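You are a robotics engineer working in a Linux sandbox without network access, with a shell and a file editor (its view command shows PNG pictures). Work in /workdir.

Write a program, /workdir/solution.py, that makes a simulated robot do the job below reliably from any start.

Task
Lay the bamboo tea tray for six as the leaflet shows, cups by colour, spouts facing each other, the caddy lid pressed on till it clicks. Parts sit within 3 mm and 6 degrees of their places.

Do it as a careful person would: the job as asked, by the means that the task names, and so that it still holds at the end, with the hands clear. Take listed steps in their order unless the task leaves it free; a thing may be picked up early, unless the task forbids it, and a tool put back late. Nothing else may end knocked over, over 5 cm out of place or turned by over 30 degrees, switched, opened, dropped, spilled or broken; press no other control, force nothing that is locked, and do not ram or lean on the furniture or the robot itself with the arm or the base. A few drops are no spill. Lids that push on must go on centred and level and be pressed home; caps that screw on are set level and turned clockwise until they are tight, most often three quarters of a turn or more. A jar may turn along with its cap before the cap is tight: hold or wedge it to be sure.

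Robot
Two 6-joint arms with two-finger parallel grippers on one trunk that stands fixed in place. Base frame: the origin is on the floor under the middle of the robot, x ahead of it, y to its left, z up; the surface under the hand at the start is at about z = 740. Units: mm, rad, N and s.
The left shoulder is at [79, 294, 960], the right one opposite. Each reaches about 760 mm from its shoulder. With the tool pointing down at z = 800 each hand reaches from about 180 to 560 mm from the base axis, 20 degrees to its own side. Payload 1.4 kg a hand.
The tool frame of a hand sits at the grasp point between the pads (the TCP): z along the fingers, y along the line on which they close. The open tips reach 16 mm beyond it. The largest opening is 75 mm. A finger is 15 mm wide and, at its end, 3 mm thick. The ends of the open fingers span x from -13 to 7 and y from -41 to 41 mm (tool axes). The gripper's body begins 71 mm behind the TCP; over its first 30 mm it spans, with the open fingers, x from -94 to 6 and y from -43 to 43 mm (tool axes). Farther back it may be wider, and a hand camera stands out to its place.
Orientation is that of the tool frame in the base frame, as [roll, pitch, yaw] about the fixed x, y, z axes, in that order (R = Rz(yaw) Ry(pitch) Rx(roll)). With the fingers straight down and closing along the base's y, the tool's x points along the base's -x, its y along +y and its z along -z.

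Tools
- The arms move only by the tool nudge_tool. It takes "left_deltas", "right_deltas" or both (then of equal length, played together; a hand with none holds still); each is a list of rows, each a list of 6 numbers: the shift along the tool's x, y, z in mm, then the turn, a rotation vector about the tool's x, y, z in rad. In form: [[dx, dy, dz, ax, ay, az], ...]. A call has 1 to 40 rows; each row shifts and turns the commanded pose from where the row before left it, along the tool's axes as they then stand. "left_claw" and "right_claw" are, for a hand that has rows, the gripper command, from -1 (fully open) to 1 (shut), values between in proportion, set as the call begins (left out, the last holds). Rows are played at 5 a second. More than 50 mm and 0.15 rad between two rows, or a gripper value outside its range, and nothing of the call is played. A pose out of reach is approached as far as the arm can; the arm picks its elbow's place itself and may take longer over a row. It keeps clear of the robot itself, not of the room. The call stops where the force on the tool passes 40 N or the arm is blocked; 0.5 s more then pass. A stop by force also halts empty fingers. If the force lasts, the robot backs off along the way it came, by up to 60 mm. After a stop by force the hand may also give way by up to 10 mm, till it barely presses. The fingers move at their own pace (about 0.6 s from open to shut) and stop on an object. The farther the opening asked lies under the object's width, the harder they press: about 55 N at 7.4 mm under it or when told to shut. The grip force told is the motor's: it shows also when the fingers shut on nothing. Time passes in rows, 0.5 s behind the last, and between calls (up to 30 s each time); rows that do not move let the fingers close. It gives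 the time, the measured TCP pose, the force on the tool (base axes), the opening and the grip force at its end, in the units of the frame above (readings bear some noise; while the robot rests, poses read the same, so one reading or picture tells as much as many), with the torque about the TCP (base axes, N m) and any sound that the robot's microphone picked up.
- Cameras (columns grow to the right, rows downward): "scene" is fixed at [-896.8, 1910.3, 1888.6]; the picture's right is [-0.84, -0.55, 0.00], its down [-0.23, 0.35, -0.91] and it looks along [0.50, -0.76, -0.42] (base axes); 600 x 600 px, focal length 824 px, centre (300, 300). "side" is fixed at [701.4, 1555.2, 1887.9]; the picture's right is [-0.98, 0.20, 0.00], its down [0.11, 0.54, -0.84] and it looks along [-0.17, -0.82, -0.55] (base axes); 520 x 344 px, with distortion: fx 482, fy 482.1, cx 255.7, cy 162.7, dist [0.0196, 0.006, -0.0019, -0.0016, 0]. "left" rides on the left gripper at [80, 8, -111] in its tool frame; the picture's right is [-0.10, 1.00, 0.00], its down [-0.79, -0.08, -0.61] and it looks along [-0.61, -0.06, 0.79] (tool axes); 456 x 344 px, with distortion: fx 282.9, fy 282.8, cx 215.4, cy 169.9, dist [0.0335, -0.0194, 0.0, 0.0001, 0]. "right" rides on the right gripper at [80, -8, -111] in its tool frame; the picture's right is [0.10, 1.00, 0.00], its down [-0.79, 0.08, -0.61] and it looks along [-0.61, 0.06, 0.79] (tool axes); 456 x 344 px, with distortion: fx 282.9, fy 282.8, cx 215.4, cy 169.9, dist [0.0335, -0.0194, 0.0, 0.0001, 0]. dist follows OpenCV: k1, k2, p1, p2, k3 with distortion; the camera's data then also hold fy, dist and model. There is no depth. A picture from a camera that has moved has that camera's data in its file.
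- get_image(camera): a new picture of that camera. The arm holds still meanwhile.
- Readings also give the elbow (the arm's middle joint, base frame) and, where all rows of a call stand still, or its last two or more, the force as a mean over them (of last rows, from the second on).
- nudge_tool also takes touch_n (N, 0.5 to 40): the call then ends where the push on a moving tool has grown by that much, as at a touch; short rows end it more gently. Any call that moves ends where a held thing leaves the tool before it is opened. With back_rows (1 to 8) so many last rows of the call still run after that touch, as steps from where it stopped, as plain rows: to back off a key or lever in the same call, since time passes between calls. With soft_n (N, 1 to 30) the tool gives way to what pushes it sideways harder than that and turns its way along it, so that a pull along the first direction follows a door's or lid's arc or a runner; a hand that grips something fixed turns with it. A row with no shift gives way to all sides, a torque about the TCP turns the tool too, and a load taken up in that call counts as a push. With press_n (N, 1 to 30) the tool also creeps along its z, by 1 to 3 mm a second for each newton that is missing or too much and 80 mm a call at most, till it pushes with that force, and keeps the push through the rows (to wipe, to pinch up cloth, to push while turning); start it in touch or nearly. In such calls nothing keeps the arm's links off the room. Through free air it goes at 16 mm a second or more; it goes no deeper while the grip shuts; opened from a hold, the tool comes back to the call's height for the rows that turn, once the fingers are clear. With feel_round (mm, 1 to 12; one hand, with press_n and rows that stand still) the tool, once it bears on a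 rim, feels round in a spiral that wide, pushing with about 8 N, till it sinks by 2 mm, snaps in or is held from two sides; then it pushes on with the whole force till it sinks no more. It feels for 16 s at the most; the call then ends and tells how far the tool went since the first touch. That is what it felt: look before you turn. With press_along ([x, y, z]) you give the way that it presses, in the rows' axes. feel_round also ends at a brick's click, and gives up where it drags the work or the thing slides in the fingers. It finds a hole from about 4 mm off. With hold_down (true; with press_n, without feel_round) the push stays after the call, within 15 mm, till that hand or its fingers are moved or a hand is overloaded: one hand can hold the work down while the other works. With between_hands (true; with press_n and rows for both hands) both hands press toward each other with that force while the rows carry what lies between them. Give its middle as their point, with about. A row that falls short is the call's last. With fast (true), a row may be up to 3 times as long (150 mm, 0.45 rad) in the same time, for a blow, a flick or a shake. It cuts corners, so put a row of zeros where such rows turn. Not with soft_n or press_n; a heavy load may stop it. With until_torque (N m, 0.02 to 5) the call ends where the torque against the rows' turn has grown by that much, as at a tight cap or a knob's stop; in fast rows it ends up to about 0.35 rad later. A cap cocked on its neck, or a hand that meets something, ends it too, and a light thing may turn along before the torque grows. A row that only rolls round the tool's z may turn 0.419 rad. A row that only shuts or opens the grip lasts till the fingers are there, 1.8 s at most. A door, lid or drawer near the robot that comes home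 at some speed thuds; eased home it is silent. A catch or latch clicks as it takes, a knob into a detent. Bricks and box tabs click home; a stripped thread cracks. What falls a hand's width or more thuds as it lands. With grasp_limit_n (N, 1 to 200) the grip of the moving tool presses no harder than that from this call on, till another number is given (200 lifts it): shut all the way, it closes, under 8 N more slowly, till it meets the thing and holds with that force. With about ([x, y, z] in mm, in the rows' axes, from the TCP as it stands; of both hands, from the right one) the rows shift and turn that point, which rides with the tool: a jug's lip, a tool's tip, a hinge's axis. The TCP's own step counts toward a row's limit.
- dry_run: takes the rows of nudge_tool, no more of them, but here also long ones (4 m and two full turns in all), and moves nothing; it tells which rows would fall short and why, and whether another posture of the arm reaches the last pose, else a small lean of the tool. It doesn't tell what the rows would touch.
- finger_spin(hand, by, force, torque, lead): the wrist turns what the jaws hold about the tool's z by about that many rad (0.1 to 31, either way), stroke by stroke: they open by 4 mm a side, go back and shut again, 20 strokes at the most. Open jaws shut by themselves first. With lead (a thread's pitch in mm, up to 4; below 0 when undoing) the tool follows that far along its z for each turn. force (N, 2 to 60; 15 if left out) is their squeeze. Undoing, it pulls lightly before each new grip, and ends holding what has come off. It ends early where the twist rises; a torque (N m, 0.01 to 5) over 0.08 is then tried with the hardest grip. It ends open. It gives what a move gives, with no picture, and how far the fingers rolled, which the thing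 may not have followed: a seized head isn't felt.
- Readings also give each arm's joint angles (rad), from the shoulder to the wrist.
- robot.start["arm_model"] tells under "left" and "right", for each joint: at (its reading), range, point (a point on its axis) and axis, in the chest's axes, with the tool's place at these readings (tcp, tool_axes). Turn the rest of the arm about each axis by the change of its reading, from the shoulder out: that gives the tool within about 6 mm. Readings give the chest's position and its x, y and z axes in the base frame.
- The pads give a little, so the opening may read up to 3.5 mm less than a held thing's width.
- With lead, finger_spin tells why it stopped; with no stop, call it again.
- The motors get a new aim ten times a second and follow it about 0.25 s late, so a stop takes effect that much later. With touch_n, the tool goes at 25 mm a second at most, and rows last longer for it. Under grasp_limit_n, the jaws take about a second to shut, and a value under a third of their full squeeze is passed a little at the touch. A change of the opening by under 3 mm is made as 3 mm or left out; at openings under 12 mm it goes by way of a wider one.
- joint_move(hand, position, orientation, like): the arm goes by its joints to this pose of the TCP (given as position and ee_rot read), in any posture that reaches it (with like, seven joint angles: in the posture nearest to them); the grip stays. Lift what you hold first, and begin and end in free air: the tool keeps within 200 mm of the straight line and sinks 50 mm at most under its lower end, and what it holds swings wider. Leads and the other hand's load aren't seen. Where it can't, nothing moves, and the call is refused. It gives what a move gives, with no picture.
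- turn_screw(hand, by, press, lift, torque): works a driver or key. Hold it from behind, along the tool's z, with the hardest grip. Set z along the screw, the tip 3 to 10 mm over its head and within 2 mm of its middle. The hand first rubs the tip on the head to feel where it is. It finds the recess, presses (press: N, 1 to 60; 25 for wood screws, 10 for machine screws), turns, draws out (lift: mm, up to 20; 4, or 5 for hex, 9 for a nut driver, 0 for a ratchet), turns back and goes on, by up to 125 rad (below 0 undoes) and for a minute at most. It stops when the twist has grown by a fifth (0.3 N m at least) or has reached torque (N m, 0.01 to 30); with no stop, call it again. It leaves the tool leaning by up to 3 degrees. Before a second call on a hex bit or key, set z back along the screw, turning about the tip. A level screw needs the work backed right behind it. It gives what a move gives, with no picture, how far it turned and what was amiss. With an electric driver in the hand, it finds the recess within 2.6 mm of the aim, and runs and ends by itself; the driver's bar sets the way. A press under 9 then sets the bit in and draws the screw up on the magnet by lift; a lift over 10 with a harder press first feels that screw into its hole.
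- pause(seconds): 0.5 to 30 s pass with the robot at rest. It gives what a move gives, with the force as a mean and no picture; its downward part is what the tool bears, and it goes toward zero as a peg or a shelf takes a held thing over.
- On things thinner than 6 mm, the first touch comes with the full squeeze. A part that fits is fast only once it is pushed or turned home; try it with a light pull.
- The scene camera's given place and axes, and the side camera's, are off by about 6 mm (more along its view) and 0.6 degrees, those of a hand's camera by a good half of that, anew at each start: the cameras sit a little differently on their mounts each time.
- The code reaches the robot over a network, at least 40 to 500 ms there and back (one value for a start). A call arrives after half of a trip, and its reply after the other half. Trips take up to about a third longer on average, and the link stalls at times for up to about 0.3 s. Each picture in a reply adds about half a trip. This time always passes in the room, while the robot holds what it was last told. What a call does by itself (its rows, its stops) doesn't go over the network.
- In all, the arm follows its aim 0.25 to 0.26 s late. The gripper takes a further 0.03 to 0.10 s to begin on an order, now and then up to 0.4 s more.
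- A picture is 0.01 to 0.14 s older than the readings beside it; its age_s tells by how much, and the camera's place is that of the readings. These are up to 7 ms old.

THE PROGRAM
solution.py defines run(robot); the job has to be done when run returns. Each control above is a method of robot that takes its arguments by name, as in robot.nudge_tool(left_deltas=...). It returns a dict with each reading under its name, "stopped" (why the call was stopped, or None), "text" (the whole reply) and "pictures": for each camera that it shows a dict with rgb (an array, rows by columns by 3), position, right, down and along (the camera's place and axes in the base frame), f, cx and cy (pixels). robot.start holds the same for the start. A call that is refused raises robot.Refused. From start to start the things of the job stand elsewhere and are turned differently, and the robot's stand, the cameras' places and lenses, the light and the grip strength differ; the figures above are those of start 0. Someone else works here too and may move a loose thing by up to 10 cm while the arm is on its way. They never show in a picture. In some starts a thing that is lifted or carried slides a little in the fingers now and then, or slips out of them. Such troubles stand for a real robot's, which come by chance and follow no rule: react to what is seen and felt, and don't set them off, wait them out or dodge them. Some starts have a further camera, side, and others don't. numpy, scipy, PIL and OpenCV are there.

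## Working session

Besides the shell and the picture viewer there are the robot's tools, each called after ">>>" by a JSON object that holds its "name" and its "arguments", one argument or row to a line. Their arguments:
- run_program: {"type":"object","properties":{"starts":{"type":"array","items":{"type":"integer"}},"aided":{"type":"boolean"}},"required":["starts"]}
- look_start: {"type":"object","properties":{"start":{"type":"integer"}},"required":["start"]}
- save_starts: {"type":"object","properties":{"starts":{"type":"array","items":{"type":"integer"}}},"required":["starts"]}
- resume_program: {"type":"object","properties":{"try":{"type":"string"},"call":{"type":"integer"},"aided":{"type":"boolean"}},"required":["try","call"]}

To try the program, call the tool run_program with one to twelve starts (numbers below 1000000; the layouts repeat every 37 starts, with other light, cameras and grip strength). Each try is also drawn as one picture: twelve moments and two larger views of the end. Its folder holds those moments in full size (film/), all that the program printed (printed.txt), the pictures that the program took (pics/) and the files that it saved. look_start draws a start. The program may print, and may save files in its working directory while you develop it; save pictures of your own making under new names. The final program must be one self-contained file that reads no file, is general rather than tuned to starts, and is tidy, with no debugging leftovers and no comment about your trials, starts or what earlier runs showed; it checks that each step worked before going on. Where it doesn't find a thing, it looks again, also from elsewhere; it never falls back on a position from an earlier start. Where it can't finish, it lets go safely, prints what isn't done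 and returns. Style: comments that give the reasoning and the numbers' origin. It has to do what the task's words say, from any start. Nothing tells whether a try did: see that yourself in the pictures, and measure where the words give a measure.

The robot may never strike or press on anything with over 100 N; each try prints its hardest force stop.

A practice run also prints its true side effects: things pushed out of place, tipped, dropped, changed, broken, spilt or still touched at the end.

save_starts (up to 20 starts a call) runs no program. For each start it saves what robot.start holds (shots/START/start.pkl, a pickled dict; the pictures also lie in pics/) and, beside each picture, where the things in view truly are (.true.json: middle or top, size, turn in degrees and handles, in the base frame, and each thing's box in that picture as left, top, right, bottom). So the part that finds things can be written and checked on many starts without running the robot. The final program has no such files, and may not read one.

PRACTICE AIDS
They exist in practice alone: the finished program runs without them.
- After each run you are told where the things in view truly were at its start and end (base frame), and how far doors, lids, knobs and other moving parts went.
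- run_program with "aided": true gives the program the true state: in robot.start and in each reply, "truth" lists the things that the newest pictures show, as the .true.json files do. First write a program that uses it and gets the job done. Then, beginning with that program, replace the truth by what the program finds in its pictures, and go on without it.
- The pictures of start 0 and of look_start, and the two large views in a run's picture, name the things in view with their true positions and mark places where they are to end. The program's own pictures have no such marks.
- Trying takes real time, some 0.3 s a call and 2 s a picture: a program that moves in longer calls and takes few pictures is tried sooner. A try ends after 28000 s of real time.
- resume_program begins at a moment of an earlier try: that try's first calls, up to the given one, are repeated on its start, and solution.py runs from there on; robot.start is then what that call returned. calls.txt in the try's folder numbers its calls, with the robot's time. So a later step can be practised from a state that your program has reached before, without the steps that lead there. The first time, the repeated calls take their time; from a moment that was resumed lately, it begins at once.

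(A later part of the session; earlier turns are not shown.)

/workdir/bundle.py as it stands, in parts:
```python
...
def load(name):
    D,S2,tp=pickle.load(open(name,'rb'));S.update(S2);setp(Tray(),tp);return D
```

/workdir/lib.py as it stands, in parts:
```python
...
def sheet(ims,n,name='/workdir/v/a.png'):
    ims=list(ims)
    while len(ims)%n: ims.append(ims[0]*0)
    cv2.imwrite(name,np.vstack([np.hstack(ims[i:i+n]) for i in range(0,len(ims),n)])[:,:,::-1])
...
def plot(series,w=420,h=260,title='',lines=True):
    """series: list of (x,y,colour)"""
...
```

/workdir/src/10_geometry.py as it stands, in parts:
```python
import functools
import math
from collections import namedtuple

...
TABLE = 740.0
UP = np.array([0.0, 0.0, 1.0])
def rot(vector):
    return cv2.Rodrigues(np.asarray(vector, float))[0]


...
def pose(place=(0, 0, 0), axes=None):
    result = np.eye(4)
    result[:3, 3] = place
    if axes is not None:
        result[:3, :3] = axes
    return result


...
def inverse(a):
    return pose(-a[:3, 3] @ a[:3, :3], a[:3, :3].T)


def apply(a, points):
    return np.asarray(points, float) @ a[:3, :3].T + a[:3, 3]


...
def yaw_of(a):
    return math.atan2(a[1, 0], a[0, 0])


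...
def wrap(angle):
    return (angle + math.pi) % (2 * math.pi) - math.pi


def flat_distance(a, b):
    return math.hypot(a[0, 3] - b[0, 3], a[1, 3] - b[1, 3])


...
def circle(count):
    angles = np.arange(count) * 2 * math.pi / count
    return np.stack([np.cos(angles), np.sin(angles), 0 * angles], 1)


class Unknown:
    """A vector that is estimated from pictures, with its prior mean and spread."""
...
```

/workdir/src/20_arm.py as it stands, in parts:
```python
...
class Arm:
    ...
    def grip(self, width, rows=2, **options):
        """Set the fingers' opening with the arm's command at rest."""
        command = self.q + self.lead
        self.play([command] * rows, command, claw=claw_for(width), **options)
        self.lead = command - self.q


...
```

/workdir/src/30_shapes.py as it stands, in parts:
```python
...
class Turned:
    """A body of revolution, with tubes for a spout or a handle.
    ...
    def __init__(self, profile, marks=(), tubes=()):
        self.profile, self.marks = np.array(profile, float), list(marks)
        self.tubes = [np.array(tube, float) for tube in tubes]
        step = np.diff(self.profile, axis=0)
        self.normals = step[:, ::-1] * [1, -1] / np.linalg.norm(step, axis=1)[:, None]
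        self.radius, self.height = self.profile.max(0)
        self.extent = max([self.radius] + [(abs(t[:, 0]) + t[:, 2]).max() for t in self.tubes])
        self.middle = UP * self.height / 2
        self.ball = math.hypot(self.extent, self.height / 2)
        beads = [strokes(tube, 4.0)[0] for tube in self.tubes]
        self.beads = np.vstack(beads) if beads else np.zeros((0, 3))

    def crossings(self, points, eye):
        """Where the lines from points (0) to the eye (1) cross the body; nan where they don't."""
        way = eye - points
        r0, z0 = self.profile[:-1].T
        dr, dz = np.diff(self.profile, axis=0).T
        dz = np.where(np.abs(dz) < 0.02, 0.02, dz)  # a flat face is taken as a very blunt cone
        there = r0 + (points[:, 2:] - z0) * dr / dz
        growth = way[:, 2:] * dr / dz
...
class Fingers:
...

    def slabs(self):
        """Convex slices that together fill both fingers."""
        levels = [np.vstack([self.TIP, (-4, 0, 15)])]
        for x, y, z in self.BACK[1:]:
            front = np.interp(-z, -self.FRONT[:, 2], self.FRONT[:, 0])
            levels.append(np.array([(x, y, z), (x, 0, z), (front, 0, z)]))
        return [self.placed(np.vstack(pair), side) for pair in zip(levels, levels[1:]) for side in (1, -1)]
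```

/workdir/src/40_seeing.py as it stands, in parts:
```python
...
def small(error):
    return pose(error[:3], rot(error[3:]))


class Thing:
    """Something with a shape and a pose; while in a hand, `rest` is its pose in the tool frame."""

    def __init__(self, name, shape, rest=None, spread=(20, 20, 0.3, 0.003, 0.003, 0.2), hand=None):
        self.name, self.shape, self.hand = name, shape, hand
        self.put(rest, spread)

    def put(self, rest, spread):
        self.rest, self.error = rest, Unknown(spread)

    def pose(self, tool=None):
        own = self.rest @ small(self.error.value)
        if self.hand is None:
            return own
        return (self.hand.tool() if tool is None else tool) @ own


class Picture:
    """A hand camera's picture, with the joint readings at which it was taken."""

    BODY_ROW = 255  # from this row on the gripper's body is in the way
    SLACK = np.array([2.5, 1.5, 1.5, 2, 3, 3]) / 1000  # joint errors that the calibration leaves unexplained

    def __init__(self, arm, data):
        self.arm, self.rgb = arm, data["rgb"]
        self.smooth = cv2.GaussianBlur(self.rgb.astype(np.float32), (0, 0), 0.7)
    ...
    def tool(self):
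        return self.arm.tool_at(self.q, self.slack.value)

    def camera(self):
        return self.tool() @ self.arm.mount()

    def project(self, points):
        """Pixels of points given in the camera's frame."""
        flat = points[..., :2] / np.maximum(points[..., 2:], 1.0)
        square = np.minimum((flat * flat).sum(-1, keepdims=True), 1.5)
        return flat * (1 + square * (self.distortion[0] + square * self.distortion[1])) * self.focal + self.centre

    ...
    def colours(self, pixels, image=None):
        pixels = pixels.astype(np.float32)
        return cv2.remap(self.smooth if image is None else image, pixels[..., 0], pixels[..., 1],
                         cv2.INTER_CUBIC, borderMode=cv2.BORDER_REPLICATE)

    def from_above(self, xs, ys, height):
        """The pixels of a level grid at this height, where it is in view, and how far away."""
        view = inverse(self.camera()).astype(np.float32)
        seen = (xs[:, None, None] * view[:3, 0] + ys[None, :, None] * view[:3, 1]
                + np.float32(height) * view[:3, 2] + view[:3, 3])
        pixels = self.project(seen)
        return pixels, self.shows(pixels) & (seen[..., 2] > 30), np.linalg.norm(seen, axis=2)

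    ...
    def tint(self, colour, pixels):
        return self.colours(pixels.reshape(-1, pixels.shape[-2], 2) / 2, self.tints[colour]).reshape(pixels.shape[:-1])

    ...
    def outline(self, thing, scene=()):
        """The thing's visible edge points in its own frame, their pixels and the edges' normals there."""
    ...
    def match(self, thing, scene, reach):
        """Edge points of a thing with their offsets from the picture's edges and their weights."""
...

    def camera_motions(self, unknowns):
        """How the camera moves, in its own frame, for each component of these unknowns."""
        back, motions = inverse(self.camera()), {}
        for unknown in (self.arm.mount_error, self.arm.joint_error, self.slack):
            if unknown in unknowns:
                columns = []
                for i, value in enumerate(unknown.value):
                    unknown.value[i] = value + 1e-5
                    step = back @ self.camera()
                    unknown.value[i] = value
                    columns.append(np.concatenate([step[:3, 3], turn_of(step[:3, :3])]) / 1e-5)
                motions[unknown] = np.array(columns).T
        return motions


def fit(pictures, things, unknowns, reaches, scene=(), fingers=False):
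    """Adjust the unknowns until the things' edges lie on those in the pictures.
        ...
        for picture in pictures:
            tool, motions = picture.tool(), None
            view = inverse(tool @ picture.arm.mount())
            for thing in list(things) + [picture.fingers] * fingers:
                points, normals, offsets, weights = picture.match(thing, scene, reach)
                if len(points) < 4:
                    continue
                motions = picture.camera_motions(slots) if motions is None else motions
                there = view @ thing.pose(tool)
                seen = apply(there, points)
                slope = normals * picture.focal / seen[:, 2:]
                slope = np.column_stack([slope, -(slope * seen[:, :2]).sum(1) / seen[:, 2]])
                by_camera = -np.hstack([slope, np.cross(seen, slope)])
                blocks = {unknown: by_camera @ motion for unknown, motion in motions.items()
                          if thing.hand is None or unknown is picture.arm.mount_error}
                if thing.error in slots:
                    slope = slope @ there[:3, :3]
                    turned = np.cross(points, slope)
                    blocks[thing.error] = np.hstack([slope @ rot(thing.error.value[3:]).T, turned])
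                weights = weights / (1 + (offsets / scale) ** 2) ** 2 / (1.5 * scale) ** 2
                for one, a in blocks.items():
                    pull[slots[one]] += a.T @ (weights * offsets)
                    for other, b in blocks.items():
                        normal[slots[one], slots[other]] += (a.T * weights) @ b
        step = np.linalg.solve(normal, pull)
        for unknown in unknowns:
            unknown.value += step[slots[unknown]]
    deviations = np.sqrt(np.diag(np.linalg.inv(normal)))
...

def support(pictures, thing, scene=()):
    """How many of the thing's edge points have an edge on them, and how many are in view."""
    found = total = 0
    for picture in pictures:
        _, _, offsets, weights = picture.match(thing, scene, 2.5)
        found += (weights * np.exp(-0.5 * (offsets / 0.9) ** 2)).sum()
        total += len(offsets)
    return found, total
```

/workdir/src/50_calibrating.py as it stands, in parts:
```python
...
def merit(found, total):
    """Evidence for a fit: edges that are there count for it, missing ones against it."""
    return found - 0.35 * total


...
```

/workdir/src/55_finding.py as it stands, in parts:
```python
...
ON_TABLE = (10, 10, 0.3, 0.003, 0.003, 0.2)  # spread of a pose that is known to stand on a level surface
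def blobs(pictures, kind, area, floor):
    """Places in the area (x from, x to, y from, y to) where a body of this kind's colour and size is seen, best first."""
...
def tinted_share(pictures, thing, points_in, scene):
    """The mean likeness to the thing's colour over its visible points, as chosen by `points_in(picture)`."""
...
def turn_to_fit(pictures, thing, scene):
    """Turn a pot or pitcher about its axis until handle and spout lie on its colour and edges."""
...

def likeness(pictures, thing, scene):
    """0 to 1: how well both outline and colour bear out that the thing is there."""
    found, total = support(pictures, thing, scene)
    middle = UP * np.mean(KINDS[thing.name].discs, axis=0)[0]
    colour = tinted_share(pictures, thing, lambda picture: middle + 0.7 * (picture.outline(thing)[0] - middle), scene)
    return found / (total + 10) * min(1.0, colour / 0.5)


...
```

```bash
cd /workdir && cut -c1-330 runs/011_start1/dry.txt
```

```text
tilt 0 head 0 z 765 y 40 mine []: left hand would fall short: row 28, 29, 30, 31, 32, 33, 34 (row 28: the arm would meet the robot's body; short by 11.0 mm and 0.0 rad; no clear posture reaches the last pose from here)
tilt 0 head 0 z 765 y 120 mine []: left hand would fall short: row 28, 29, 30, 31, 32, 33, 34 (row 28: the arm would meet the robot's body; short by 11.0 mm and 0.0 rad; no clear posture reaches the last pose from here)
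tilt 0 head 0 z 765 y 200 mine [100]: left hand would fall short: row 26, 27, 28, 29, 30, 31, 32, 33, 34 (row 26: the arm would meet the robot's body; short by 9.0 mm and 0.0 rad; no clear posture reaches the last pose from here)
tilt 0 head 0 z 765 y 300 mine [150]: left hand would fall short: row 24, 25, 26, 27, 28, 29, 30, 31, 32, 33, 34 (row 24: the arm would meet the robot's body; short by 7.0 mm and 0.0 rad; no clear posture reaches the last pose from here)
tilt 0 head 0 z 765 y 400 mine [100]: left hand would fall short: row 27, 28, 29, 30, 31, 32, 33, 34 (row 27: the arm would meet the robot's body; short by 4.0 mm and 0.0 rad; no clear posture reaches the last pose from here)
tilt 0 head 0 z 765 y 500 mine []: every row is in reach
tilt 0.4 head 0 z 765 y 40 mine []: left hand would fall short: row 14, 15, 16, 17, 18, 19, 20, 21, 22, 23, 24, 25, 26, 27, 28, 29, 30, 31, 32, 33, 34 (row 14: the arm would meet the robot's body; short by 6.0 mm and 0.0 rad; no clear posture reaches the last pose from here)
tilt 0.4 head 0 z 765 y 120 mine []: left hand would fall short: row 14, 15, 16, 17, 18, 19, 20, 21, 22, 23, 24, 25, 26, 27, 28, 29, 30, 31, 32, 33, 34 (row 14: the arm would meet the robot's body; short by 6.0 mm and 0.0 rad; no clear posture reaches the last pose from here)
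tilt 0.4 head 0 z 765 y 200 mine [200]: left hand would fall short: row 14, 15, 16, 17, 18, 19, 20, 21, 22, 23, 24, 25, 26, 27, 28, 29, 30, 31, 32, 33, 34 (row 14: the arm would meet the robot's body; short by 6.0 mm and 0.0 rad; no clear posture reaches the last pose from here)
tilt 0.4 head 0 z 765 y 300 mine [240]: left hand would fall short: row 14, 15, 16, 17, 18, 19, 20, 21, 22, 23, 24, 25, 26, 27, 28, 29, 30, 31, 32, 33, 34 (row 14: the arm would meet the robot's body; short by 6.0 mm and 0.0 rad; no clear posture reaches the last pose from here)
tilt 0.4 head 0 z 765 y 400 mine [200]: left hand would fall short: row 14, 15, 16, 17, 18, 19, 20, 21, 22, 23, 24, 25, 26, 27, 28, 29, 30, 31, 32, 33, 34 (row 14: the arm would meet the robot's body; short by 7.0 mm and 0.0 rad; no clear posture reaches the last pose from here)
tilt 0.4 head 0 z 765 y 500 mine []: every row is in reach
tilt 0 head -1.2 z 765 y 40 mine []: left hand would fall short: row 22, 23, 24, 25, 26, 27, 28, 29, 30, 31, 32, 33, 34 (row 22: the arm would meet the robot's body; short by 5.0 mm and 0.0 rad; no clear posture reaches the last pose from here)
tilt 0 head -1.2 z 765 y 120 mine []: left hand would fall short: row 22, 23, 24, 25, 26, 27, 28, 29, 30, 31, 32, 33, 34 (row 22: the arm would meet the robot's body; short by 5.0 mm and 0.0 rad; no clear posture reaches the last pose from here)
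tilt 0 head -1.2 z 765 y 200 mine []: left hand would fall short: row 22, 23, 24, 25, 26, 27, 28, 29, 30, 31, 32, 33, 34 (row 22: the arm would meet the robot's body; short by 5.0 mm and 0.0 rad; no clear posture reaches the last pose from here)
tilt 0 head -1.2 z 765 y 300 mine [170]: left hand would fall short: row 22, 23, 24, 25, 26, 27, 28, 29, 30, 31, 32, 33, 34 (row 22: the arm would meet the robot's body; short by 5.0 mm and 0.0 rad; no clear posture reaches the last pose from here)
tilt 0 head -1.2 z 765 y 400 mine [160]: left hand would fall short: row 22, 23, 24, 25, 26, 27, 28, 29, 30, 31, 32, 33, 34 (row 22: the arm would meet the robot's body; short by 5.0 mm and 0.0 rad; no clear posture reaches the last pose from here)
tilt 0 head -1.2 z 765 y 500 mine [230]: left hand would fall short: row 24, 25, 26, 27, 28, 29, 30, 31, 32, 33, 34 (row 24: the arm would meet the robot's body; short by 5.0 mm and 0.0 rad; no clear posture reaches the last pose from here)
tilt 0 head 0 z 850 y 40 mine []: left hand would fall short: row 28, 29, 30, 31, 32, 33, 34 (row 28: the arm would meet the robot's body; short by 12.0 mm and 0.0 rad; no clear posture reaches the last pose from here)
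tilt 0 head 0 z 850 y 120 mine []: left hand would fall short: row 28, 29, 30, 31, 32, 33, 34 (row 28: the arm would meet the robot's body; short by 12.0 mm and 0.0 rad; no clear posture reaches the last pose from here)
tilt 0 head 0 z 850 y 200 mine []: left hand would fall short: row 28, 29, 30, 31, 32, 33, 34 (row 28: the arm would meet the robot's body; short by 11.0 mm and 0.0 rad; no clear posture reaches the last pose from here)
tilt 0 head 0 z 850 y 300 mine []: left hand would fall short: row 22, 23, 24, 25, 26, 27, 28, 29, 30, 31, 32, 33, 34 (row 22: the arm would meet the robot's body; short by 8.0 mm and 0.0 rad; no clear posture reaches the last pose from here)
tilt 0 head 0 z 850 y 400 mine []: left hand would fall short: row 28, 29, 30, 31, 32, 33, 34 (row 28: the arm would meet the robot's body; short by 11.0 mm and 0.0 rad; no clear posture reaches the last pose from here)
tilt 0 head 0 z 850 y 500 mine []: every row is in reach
tilt 0.4 head 0 z 830 y 40 mine []: left hand would fall short: row 27, 28, 29, 30, 31, 32, 33, 34 (row 27: the arm would meet the robot's body; short by 13.0 mm and 0.0 rad; no clear posture reaches the last pose from here)
tilt 0.4 head 0 z 830 y 120 mine []: left hand would fall short: row 27, 28, 29, 30, 31, 32, 33, 34 (row 27: the arm would meet the robot's body; short by 13.0 mm and 0.0 rad; no clear posture reaches the last pose from here)
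tilt 0.4 head 0 z 830 y 200 mine []: left hand would fall short: row 25, 26, 27, 28, 29, 30, 31, 32, 33, 34 (row 25: the arm would meet the robot's body; short by 6.0 mm and 0.0 rad; no clear posture reaches the last pose from here)
tilt 0.4 head 0 z 830 y 300 mine [180]: left hand would fall short: row 20, 21, 22, 23, 24, 25, 26, 27, 28, 29, 30, 31, 32, 33, 34 (row 20: the arm would meet the robot's body; short by 7.0 mm and 0.0 rad; no clear posture reaches the last pose from here)
tilt 0.4 head 0 z 830 y 400 mine []: left hand would fall short: row 27, 28, 29, 30, 31, 32, 33, 34 (row 27: the arm would meet the robot's body; short by 12.0 mm and 0.0 rad; no clear posture reaches the last pose from here)
tilt 0.4 head 0 z 830 y 500 mine []: every row is in reach
tilt 0.8 head 0 z 850 y 40 mine []: left hand would fall short: row 15, 23, 24, 27, 28, 29, 30, 31, 32, 33, 34 (row 15: the arm would meet the robot's body; short by 5.0 mm and 0.0 rad; no clear posture reaches the last pose from here)
tilt 0.8 head 0 z 850 y 120 mine [100]: left hand would fall short: row 15, 23, 24, 27, 28, 29, 30, 31, 32, 33, 34 (row 15: the arm would meet the robot's body; short by 4.0 mm and 0.0 rad; no clear posture reaches the last pose from here)
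tilt 0.8 head 0 z 850 y 200 mine [230]: left hand would fall short: row 15, 18, 19, 20, 21, 22, 23, 24, 25, 26, 27, 28, 29, 30, 31, 32, 33, 34 (row 15: the arm would meet the robot's body; short by 4.0 mm and 0.0 rad; no clear posture reaches the last pose from here)
tilt 0.8 head 0 z 850 y 300 mine [300]: left hand would fall short: row 15, 16, 18, 19, 20, 21, 22, 23, 24, 25, 26, 27, 28, 29, 30, 31, 32, 33, 34 (row 15: the arm would meet the robot's body; short by 9.0 mm and 0.0 rad; no clear posture reaches the last pose from here)
tilt 0.8 head 0 z 850 y 400 mine [230]: left hand would fall short: row 20, 21, 22, 23, 24, 25, 26, 27, 28, 29, 30, 31, 32, 33, 34 (row 20: the arm would meet the robot's body; short by 8.0 mm and 0.0 rad; no clear posture reaches the last pose from here)
tilt 0.8 head 0 z 850 y 500 mine [100]: every row is in reach
```

```bash
cd /workdir
cat > w15.py <<'EOF'
from bundle import *
D=load('d7.pkl');ims=[]
xs,ys=np.arange(280,640,4,np.float32),np.arange(200,680,4,np.float32)
for s in D:
    if s==0: continue
    arms,P,al=D[s];W=0;T=0;B=0
    for p in P:
        px,vis,d=p.from_above(xs,ys,TABLE);w=vis*(300/np.maximum(d,200))**4
        W=W+w;T=T+w*p.tint('table',px);B=B+w*p.tint('bamboo',px)
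    T=T/(W+1e-6);B=B/(W+1e-6);v=W>1e-4
    t=(T*v).sum(0)/v.sum(0).clip(1);b=(B*v).sum(0)/v.sum(0).clip(1)
    ye=ys[np.cumsum(t-b).argmax()]
    print(s,ye,'%.0f'%min(ye-t.pose()[1,3]-t.shape.radius for t in al[1:]))
    ims.append(plot([(ys,t,(200,0,0)),(ys,b,(0,0,200))],300,150,str(s)))
sheet(ims,4)
EOF
rm -f v/a.png; OMP_NUM_THREADS=1 python3 w15.py
```

```text
1 416.0 36
2 464.0 24
5 364.0 16
6 364.0 51
11 464.0 47
12 412.0 46
13 464.0 19
16 412.0 16
17 364.0 24
20 464.0 27
21 464.0 22
23 464.0 27
```

View /workdir/v/a.png

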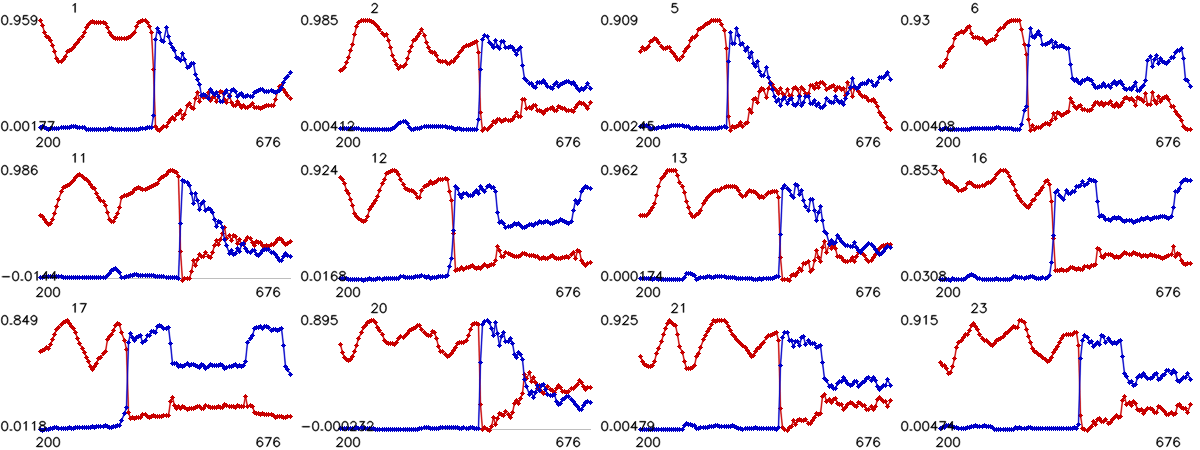

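```bash
cd /workdir && cp src/35_parts.py old_35.py && cat > src/35_parts.py <<'EOF'
# ---------------------------------------------------------------------------
# The tea set. Its sizes were fitted to its edges in close pictures from all sides.
# ---------------------------------------------------------------------------

TEAPOT = Turned([(0, 0), (20.2, 0), (20.4, 5), (24.6, 9.2), (28.8, 17.1), (29.4, 28), (29.8, 40.9), (28.6, 52.8),
                 (25, 61.9), (20.7, 61.3), (21, 54), (25, 35), (20, 10), (0, 8)], marks=[9],
                tubes=[[(-28.1, 49.7, 3.5), (-44.6, 52.4, 3.5), (-51.1, 49.5, 3.5), (-54, 42.9, 3.4),
                        (-53.8, 32.1, 3.3), (-49.7, 26, 3.4), (-44.1, 24, 3.4), (-29.1, 21.5, 3.4)],
                       [(30, 28.8, 6), (42.9, 38.1, 5), (49.8, 55.3, 3.5)]])
INFUSER = Turned([(0, 0), (18.7, 0), (19.5, 42), (24.4, 42.6), (24.5, 44.3), (18.5, 44.3), (18, 1), (0, 1)],
                 marks=[4, 5])
TEAPOT_LID = Turned([(0, 0), (15.8, 0), (15.9, 7.4), (24.9, 7.4), (24.9, 9.8), (17.1, 14), (4.5, 17.1), (4.5, 20.1),
                     (7.4, 22.1), (7.3, 28.1), (5, 30.7), (0, 31.1)])
PITCHER = Turned([(0, 0), (17.5, 0), (17.5, 6.1), (24.7, 9.8), (26.8, 16.3), (26.8, 38), (27.1, 58), (24, 58),
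                  (24, 18), (0, 10)], marks=[7],
                 tubes=[[(-25, 48.8, 2.7), (-38.8, 49.9, 2.8), (-45.4, 46.6, 2.8), (-46.1, 35.9, 3.1),
                         (-44.6, 27.2, 3.1), (-38.2, 23.1, 2.7), (-26, 22.2, 2.7)],
                        [(25.9, 40.1, 3.9), (38.8, 55.4, 3.2)]])
STRAINER = Turned([(0, 0), (15.9, 0), (20.8, 4), (22.7, 9), (28.1, 9), (28.4, 18.3), (27.4, 18.3), (27.4, 10.1),
                   (21.5, 10.1), (19.5, 4.1), (15, 1.1), (0, 1)], marks=[5])
CADDY = Turned([(0, 0), (21, 0), (21.8, 33.5), (21.7, 45.7), (21.7, 54), (19.2, 54), (19.1, 63.8), (18.4, 63.8),
                (18.4, 2), (0, 2)], marks=[2, 3, 7])
CADDY_LID = Turned([(0, 0), (22.7, 0), (23, 13.1), (20.9, 14.5), (0, 14.5)])
BRUSH = Turned([(0, 0), (7.7, 0), (7.7, 42.7), (8.1, 43), (8.1, 49.4), (7.6, 49.7), (10.6, 70.8), (7.7, 80.6),
                (3.4, 84.4), (0, 85.9)], marks=[3, 4])
BRUSH_STAND = Turned([(0, 0), (23.8, 0), (23.8, 4.3), (13.7, 4.3), (13.8, 21.2), (9.7, 21.2), (9.7, 5), (0, 5)])
HOLDER = Turned([(0, 0), (12.45, 0), (12.45, 15.3), (8.55, 15.3), (8.55, 0.5), (0, 0.5)], marks=[3])
STAND = Turned([(0, 0), (16.7, 0), (16.7, 7), (27.8, 7.7), (28, 15.8), (14.9, 15.3), (14, 12), (0, 12)], marks=[5])
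CUP = Turned([(0, 0), (11.6, 0), (12.4, 7.4), (17.8, 11.2), (22.5, 14), (23.5, 32.1), (25, 35.6), (23.4, 36.9),
              (22.3, 36), (21, 16), (14, 11), (0, 10)])

# Colours against the table's, as logarithms: red over green, blue over green, brightness.
# Means and spreads over pictures in different light.
COLOURS = {
    "table": ((0.0, 0.0, -0.05), (0.025, 0.04, 0.3)),
    "bamboo": ((0.08, -0.15, -0.1), (0.035, 0.07, 0.3)),
    "walnut": ((0.08, 0.06, -0.75), (0.05, 0.065, 0.25)),
    "clay": ((0.26, 0.04, -0.6), (0.07, 0.06, 0.45)),
    "grey": ((-0.14, 0.18, -0.2), (0.03, 0.05, 0.45)),
    "green": ((-0.43, -0.02, -0.5), (0.12, 0.08, 0.35)),
    "blue": ((-0.32, 0.55, -0.66), (0.14, 0.15, 0.35)),
    "red": ((0.72, 0.0, -0.9), (0.17, 0.1, 0.4)),
    "gold": ((0.08, -0.53, -0.35), (0.07, 0.13, 0.35)),
}

# discs: level cuts (height, radius) through the part that show its colour from any side.
# tips, width: how high above its foot the fingertips go, and how wide it is in the grip.
Kind = namedtuple("Kind", "shape colour count discs tips width")
KINDS = {
    "teapot": Kind(TEAPOT, "clay", 1, [(12, 26), (58, 25)], 28, 59.5),
    "infuser": Kind(INFUSER, "grey", 1, [(44, 24)], 38, 49),
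    "teapot lid": Kind(TEAPOT_LID, "clay", 1, [(11, 25)], 19.5, 14.5),
    "pitcher": Kind(PITCHER, "grey", 1, [(12, 25), (57, 25)], 38, 54),
    "strainer": Kind(STRAINER, "grey", 1, [(15, 28)], 9.5, 56.5),
    "caddy": Kind(CADDY, "red", 1, [(2, 21), (63, 19)], 36, 43.5),
    "caddy lid": Kind(CADDY_LID, "gold", 1, [(8, 22)], 3.5, 45.5),
    "brush": Kind(BRUSH, None, 1, [], 34, 18),
    "brush stand": Kind(BRUSH_STAND, "walnut", 1, [(4, 23)], 8, 27.5),
    "stand": Kind(STAND, "walnut", 6, [(13, 28)], 7.3, 56),
    "green cup": Kind(CUP, "green", 2, [(14, 21), (35, 24)], 24, 50),
    "white cup": Kind(CUP, "grey", 2, [(14, 21), (35, 24)], 24, 50),
    "blue cup": Kind(CUP, "blue", 2, [(14, 21), (35, 24)], 24, 50),
}


EOF
python3 - <<'EOF'
s=open('/workdir/src/30_shapes.py').read()
s=s.replace('''        self.beads = np.vstack(beads) if beads else np.zeros((0, 3))
''','''        self.beads = np.vstack(beads) if beads else np.zeros((0, 3))
        # For keeping clear: upright cylinders (x, radius, height of the top or of the underside).
        r, z = self.profile.T
        wider = r[:, None] < r
        self.tops = np.array([(0, r[i], z[i]) for i in range(len(r)) if not (wider[i] & (z >= z[i] - 1)).any()]
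                             + [(x, radius, height + radius) for x, height, radius in self.beads[::2]])
        self.undersides = np.array([(0, r[i], z[i]) for i in range(len(r)) if not (wider[i] & (z <= z[i])).any()]
                                   + [(x, radius, height - radius) for x, height, radius in self.beads[::2]])
''')
s=s.replace('''    def slabs(self):''','''    def balls(self):
        """Spheres (x, y, z, radius) that cover both fingers."""
        balls = []
        for z in (15, 10, 3, -6, -17, -30, -44, -58):
            thickness = np.interp(-z, -self.BACK[:, 2], self.BACK[:, 1])
            front, radius = np.interp(-z, [-16, *-self.FRONT[:, 2]], [-5, *self.FRONT[:, 0]]), thickness / 2
            count = 2 + int((6 - front) / max(8, thickness))
            for share in np.linspace(0, 1, count):
                size = max(1.5, radius * (1 - 0.6 * share))  # the fingers thin out toward their front edge
                balls += [(6 - size + share * (front - 6 + 2 * size), side * (self.width / 2 + size), z, size)
                          for side in (1, -1)]
        return np.array(balls)

    def slabs(self):''')
open('/workdir/src/30_shapes.py','w').write(s)

s=open('/workdir/src/40_seeing.py').read()
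a=s.index('class Thing');b=s.index('class Picture')
s=s[:a]+'''class Thing:
    """Something with a shape and a pose.

    `rest` is counted from the tool while a `hand` holds it, from the `tray` while it rides on that."""

    def __init__(self, name, shape, rest=None, spread=(1,) * 6, hand=None, tray=None):
        self.name, self.shape, self.hand, self.tray = name, shape, hand, tray
        self.put(rest, spread)

    def put(self, rest, spread):
        self.rest, self.error = rest, Unknown(spread)

    def pose(self, tool=None):
        own = self.rest @ small(self.error.value)
        if self.hand:
            return (self.hand.tool() if tool is None else tool) @ own
        return self.tray.pose() @ own if self.tray else own

    def move(self, there, spread, hand=None, tray=None):
        """Note that it is at this pose of the base frame, and with what it moves from now on."""
        self.hand, self.tray = hand, tray
        self.put(inverse(hand.tool() if hand else tray.pose() if tray else np.eye(4)) @ there, spread)


'''+s[b:]
old=s[s.index('                if thing.error in slots:'):s.index('                weights = weights / (1 + (offsets')]
s=s.replace(old,'''                for moved in (thing, thing.tray):
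                    if moved and moved.error in slots:
                        there = view @ moved.pose(tool)
                        along = slope @ there[:3, :3]
                        turned = np.cross(apply(inverse(there), seen), along)
                        blocks[moved.error] = np.hstack([along @ rot(moved.error.value[3:]).T, turned])
''')
s=s.replace('''                there = view @ thing.pose(tool)
                seen = apply(there, points)
                slope = normals''','''                seen = apply(view @ thing.pose(tool), points)
                slope = normals''')
old=s[s.index('def support'):]
s=s.replace(old,'''def support(pictures, thing, scene=()):
    """How many of the thing's edge points have an edge on them, and how many are in view."""
    borne = [picture.bears_out(thing, scene)[1] for picture in pictures]
    return sum(shares.sum() for shares in borne), sum(len(shares) for shares in borne)


''')
s=s.replace('''    def camera_motions(self''','''    def bears_out(self, thing, scene):
        """The pixels of the thing's outline, and for each a share from 0 to 1 of an edge right on it."""
        points, _, offsets, weights = self.match(thing, scene, 2.5)
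        pixels = self.project(apply(inverse(self.camera()) @ thing.pose(self.tool()), points))
        return pixels, weights * np.exp(-0.5 * (offsets / 0.9) ** 2)

    def camera_motions(self''')
open('/workdir/src/40_seeing.py','w').write(s)

s=open('/workdir/src/55_finding.py').read()
s=s[:s.index('def likeness')]+'''def colour_share(pictures, thing, scene):
    """How much of the area just inside the thing's outline has its colour."""
    middle = UP * np.mean(KINDS[thing.name].discs, axis=0)[0]
    return tinted_share(pictures, thing, lambda picture: middle + 0.7 * (picture.outline(thing)[0] - middle), scene)


def best_views(pictures, thing, scene, count=4):
    """The nearest pictures that show the thing."""
    place = thing.pose()[:3, 3]
    pictures = sorted(pictures, key=lambda picture: np.linalg.norm(picture.camera()[:3, 3] - place))
    return list(itertools.islice((picture for picture in pictures if len(picture.outline(thing, scene)[0]) >= 12), count))


def try_out(pictures, name, guess, scene):
    """Fit a part of this kind near the guess; returns it and the pictures that show it best."""
    thing = Thing(name, KINDS[name].shape, guess, ON_TABLE)
    pictures = best_views(pictures, thing, scene)
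    fit(pictures, [thing], [thing.error], COARSE[2:], scene)
    if thing.shape.tubes and colour_share(pictures, thing, scene) > 0.2:
        turn_to_fit(pictures, thing, scene)
    thing.put(thing.pose(), ON_TABLE)
    return thing, pictures


def overlap(a, b):
    return flat_distance(a.pose(), b.pose()) < 0.8 * (a.shape.radius + b.shape.radius)


def find_parts(pictures, wanted, area, scene, floor=TABLE):
    """Parts of the wanted kinds (name: how many) that stand in the area and are not yet in the scene.

    Guesses are taken in the order of their merit, and each edge in a picture counts for one thing only."""
    standing = [thing for thing in scene if isinstance(thing.shape, Turned) and not thing.hand]
    trials, parts = [], []
    for name, count in wanted.items():
        guesses = [guess for guess in blobs(pictures, KINDS[name], area, floor)
                   if all(flat_distance(guess, thing.pose()) > 25 for thing in standing)]
        # Other kinds of the same colour take up some of the best places.
        rivals = sum(kind.count for other, kind in KINDS.items() if other != name and kind.colour == KINDS[name].colour)
        trials += [try_out(pictures, name, guess, scene) for guess in guesses[:count + rivals + 2]]
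    unclaimed = {picture: np.ones(picture.free.shape, np.float32) for picture in pictures}

    def claim(thing):
        for picture in pictures:
            pixels, shares = picture.bears_out(thing, scene + parts)
            for column, row in pixels[shares > 0.3].round().astype(int).tolist():
                cv2.circle(unclaimed[picture], (column, row), 3, 0, -1)

    def worth(thing, views):
        found = total = 0
        for picture in views:
            pixels, shares = picture.bears_out(thing, scene + parts)
            if len(shares):
                found += shares @ picture.colours(pixels[None], unclaimed[picture]).ravel().clip(0, 1)
                total += len(shares)
        return merit(found * min(1.0, colour_share(views, thing, scene + parts) / 0.4), total)

    for thing in standing:
        claim(thing)
    queue = [(worth(*trial), trial) for trial in trials]
    while queue:
        queue.sort(key=lambda entry: entry[0])
        _, (thing, views) = queue.pop()
        if (sum(part.name == thing.name for part in parts) == wanted[thing.name]
                or any(overlap(thing, other) for other in standing + parts)):
            continue
        score = worth(thing, views)
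        if queue and 4 < score < queue[-1][0]:
            queue.append((score, (thing, views)))
        elif score > 4:
            thing.score = score  # DEBUG
            parts.append(thing)
            claim(thing)
    return parts


'''
open('/workdir/src/55_finding.py','w').write(s)
s=open('/workdir/src/10_geometry.py').read()
s=s.replace('import functools\n','import functools\nimport itertools\n')
open('/workdir/src/10_geometry.py','w').write(s)
EOF
cat > u14.py <<'EOF'
from bundle import *
D=load('d7.pkl');out={}
for s,(arms,P,al) in D.items():
    if s==0 or s%2!=int(sys.argv[1]): continue
    for t in al+[p.fingers for p in P]: t.tray=None
    t0=time.time();tray=al[0]
    parts=find_parts(P,{k:v.count for k,v in KINDS.items() if v.colour},(150,830,-600,520),[tray])
    same=lambda t,p: p.name.split()[0].endswith(t.name) or p.name.endswith(t.name)
    err=[(min([flat_distance(t.pose(),p.pose()) for p in parts if same(t,p)]+[999]),t.name) for t in al[1:] if t.name not in('holder','brush')]
    dy=[round(np.degrees(wrap(yaw_of(t.pose())-yaw_of(p.pose())))) for t in al[1:] for p in parts if t.shape.tubes and same(t,p)]
    print(s,len(parts),'maxerr %.1f %s'%max(err),dy,'worst',[(p.name,round(p.score)) for p in parts[-3:]],'missing',[k for k,v in KINDS.items() if v.colour and sum(p.name==k for p in parts)<v.count],'%.0fs'%(time.time()-t0),flush=True)
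    out[s]=[(p.name,p.pose()) for p in parts]
    for p in P: p.__dict__.pop('tints',None)
pickle.dump(out,open(f'found{sys.argv[1]}.pkl','wb'))
EOF
export OMP_NUM_THREADS=1; python3 u14.py 0 & python3 u14.py 1; wait
```

```text
1 20 maxerr 1.1 green [0, -162, 0] worst [('green cup', 26), ('strainer', 20), ('green cup', 11)] missing [] 14s
2 20 maxerr 2.7 stand [0, 0, 0] worst [('green cup', 30), ('stand', 28), ('strainer', 26)] missing [] 16s
5 19 maxerr 999.0 pitcher [0, 4] worst [('strainer', 14), ('white cup', 6), ('green cup', 6)] missing ['pitcher'] 14s
6 20 maxerr 0.4 green [0, 10, 0] worst [('green cup', 28), ('green cup', 19), ('strainer', 13)] missing [] 16s
11 20 maxerr 2.5 stand [172, 1, 0] worst [('strainer', 25), ('stand', 11), ('white cup', 9)] missing [] 16s
12 19 maxerr 0.8 blue [0, 7] worst [('green cup', 22), ('strainer', 19), ('caddy lid', 14)] missing ['pitcher'] 16s
16 20 maxerr 0.9 stand [0, -3, 4] worst [('green cup', 41), ('caddy lid', 38), ('strainer', 23)] missing [] 11s
13 20 maxerr 0.6 green [0, 173, -1] worst [('strainer', 20), ('green cup', 18), ('white cup', 12)] missing [] 15s
20 20 maxerr 0.7 strainer [0, 179, 0] worst [('infuser', 44), ('strainer', 26), ('white cup', 25)] missing [] 14s
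17 20 maxerr 335.7 pitcher [0, 14, -170] worst [('green cup', 16), ('strainer', 14), ('pitcher', 5)] missing [] 16s
21 20 maxerr 1.1 lid [0, 3, 0] worst [('teapot lid', 40), ('green cup', 38), ('strainer', 27)] missing [] 11s
23 20 maxerr 0.8 caddy [0, 90, 0] worst [('teapot lid', 42), ('green cup', 24), ('strainer', 22)] missing [] 14s
```

```bash
cd /workdir && cat > w16.py <<'EOF'
from bundle import *
D=load('d7.pkl');F={**pickle.load(open('found0.pkl','rb')),**pickle.load(open('found1.pkl','rb'))}
for s in (5,12,17):
    arms,P,al=D[s]
    for t in al+[p.fingers for p in P]: t.tray=None
    sc=[al[0]]+[Thing(n,KINDS[n].shape,T) for n,T in F[s] if n!='pitcher']
    g=blobs(P,KINDS['pitcher'],(150,830,-600,520),TABLE);print(s,[x[:2,3].round().astype(int).tolist() for x in g])
    for x in g:
        if x[1,3]<-450:
            t,v=try_out(P,'pitcher',x,sc);print('   ',x[:2,3],t.pose()[:2,3],support(v,t,sc),colour_share(v,t,sc))
EOF
OMP_NUM_THREADS=1 python3 w16.py
```

```text
5 [[168, 6], [168, 24], [327, 174], [354, -510], [231, 195], [606, -210], [237, 318], [390, -546], [180, -207], [210, -153], [282, 465], [384, 462], [594, -90], [576, 171], [180, 240], [471, 468], [582, 75], [231, 345], [249, -474], [210, -129], [180, 402], [180, 432], [243, -531], [180, -267], [207, 129], [180, 279], [180, -336], [588, -57], [726, -264], [651, 195], [795, 441], [795, -435], [177, -459], [828, -72], [177, -426], [801, -375], [180, 351], [828, -186], [750, 228], [798, -300], [471, -570], [795, -183], [273, -477], [165, 87], [576, 24], [696, 150], [795, 492], [687, -573], [738, 120], [753, 12], [720, -573]]
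    [ 354. -510.] [ 352.96 -510.59] (np.float64(25.48390205491852), 80) 0.9930644
    [ 390. -546.] [ 388.59 -545.02] (np.float64(14.249426297659388), 57) 0.8313011
    [ 249. -474.] [ 248.04 -476.14] (np.float64(27.23852814759126), 57) 0.5940805
    [ 243. -531.] [ 243.86 -529.14] (np.float64(10.418363477450427), 27) 0.98749906
    [ 177. -459.] [ 178.48 -458.85] (np.float64(10.035884342874752), 70) 0.86780643
    [ 471. -570.] [ 471.86 -569.68] (np.float64(11.953330719204402), 127) 0.9772374
    [ 273. -477.] [ 272.69 -473.69] (np.float64(10.473134106167961), 37) 0.44567627
    [ 687. -573.] [ 689.91 -576.27] (np.float64(19.172194042165195), 117) 0.9969123
    [ 720. -573.] [ 720.82 -573.51] (np.float64(8.05458592899467), 81) 0.99837935
12 [[336, -432], [321, 249], [345, 171], [258, 171], [462, 240], [258, -186], [261, -411], [690, -237], [261, -294], [261, -276], [693, 141], [369, 519], [690, -117], [570, 519], [330, -510], [696, 51], [690, 69], [258, 264], [498, 519], [261, -78], [813, -297], [258, 294], [255, 492], [261, 66], [690, -84], [669, -474], [753, 144], [759, 9], [711, -495], [828, 54], [549, -513], [420, -510], [828, -183], [618, -525], [801, 159], [402, -528], [633, -18], [765, -144], [762, -195], [666, 309]]
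    [ 330. -510.] [ 328.79 -509.73] (np.float64(11.160311892855688), 52) 0.7152532
    [ 669. -474.] [ 664.63 -477.91] (np.float64(80.3047023575183), 98) 0.77129775
    [ 711. -495.] [ 711.31 -492.8 ] (np.float64(13.589199264632821), 71) 0.85221416
    [ 549. -513.] [ 547.41 -512.56] (np.float64(13.183063451711615), 141) 0.89599544
    [ 420. -510.] [ 418.36 -508.69] (np.float64(14.837482734201615), 108) 0.83255446
    [ 618. -525.] [ 619.42 -527.52] (np.float64(13.920147457544628), 107) 0.99208534
    [ 402. -528.] [ 404.8  -529.25] (np.float64(14.789343761101554), 65) 0.99426764
17 [[339, 315], [261, -177], [711, -282], [258, 204], [348, 231], [717, 90], [255, 126], [333, -501], [459, -498], [258, -105], [372, 468], [426, 186], [720, 6], [258, 474], [711, -162], [261, 291], [258, 438], [261, 357], [828, 114], [372, 510], [711, -129], [261, -390], [261, -354], [261, -429], [798, 60], [798, -318], [264, -495], [492, -552], [576, 468], [489, 468], [651, -258], [576, 519], [261, -3], [711, -45], [306, -570], [264, 48], [708, -63], [753, -126], [786, -573], [828, 321], [318, -453], [744, -573], [789, -36], [798, 102], [660, -570], [651, -555], [420, -549]]
    [ 333. -501.] [ 330.89 -500.8 ] (np.float64(10.306609090518771), 37) 0.6025756
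    [ 459. -498.] [ 455.68 -497.98] (np.float64(101.77447308909319), 132) 0.7459362
    [ 264. -495.] [ 262.49 -497.82] (np.float64(8.379534335612057), 49) 0.9150165
    [ 492. -552.] [ 489.33 -548.79] (np.float64(19.089381982358706), 89) 0.8681273
    [ 306. -570.] [ 309.22 -567.65] (np.float64(3.3271042899828687), 10) 1.014355
    [ 786. -573.] [ 788.84 -574.63] (np.float64(9.42190486024955), 68) 0.9940753
    [ 318. -453.] [ 320.72 -452.52] (np.float64(20.11292715690438), 78) 0.3409452
    [ 744. -573.] [ 741.9  -571.48] (np.float64(13.774414141465968), 83) 0.96923596
    [ 660. -570.] [ 660.12 -570.78] (np.float64(17.346348820343255), 110) 0.98676413
    [ 651. -555.] [ 648.93 -553.68] (np.float64(23.743456124372084), 145) 0.78719234
    [ 420. -549.] [ 416.39 -547.07] (np.float64(10.711915187808854), 35) 0.37685812
```

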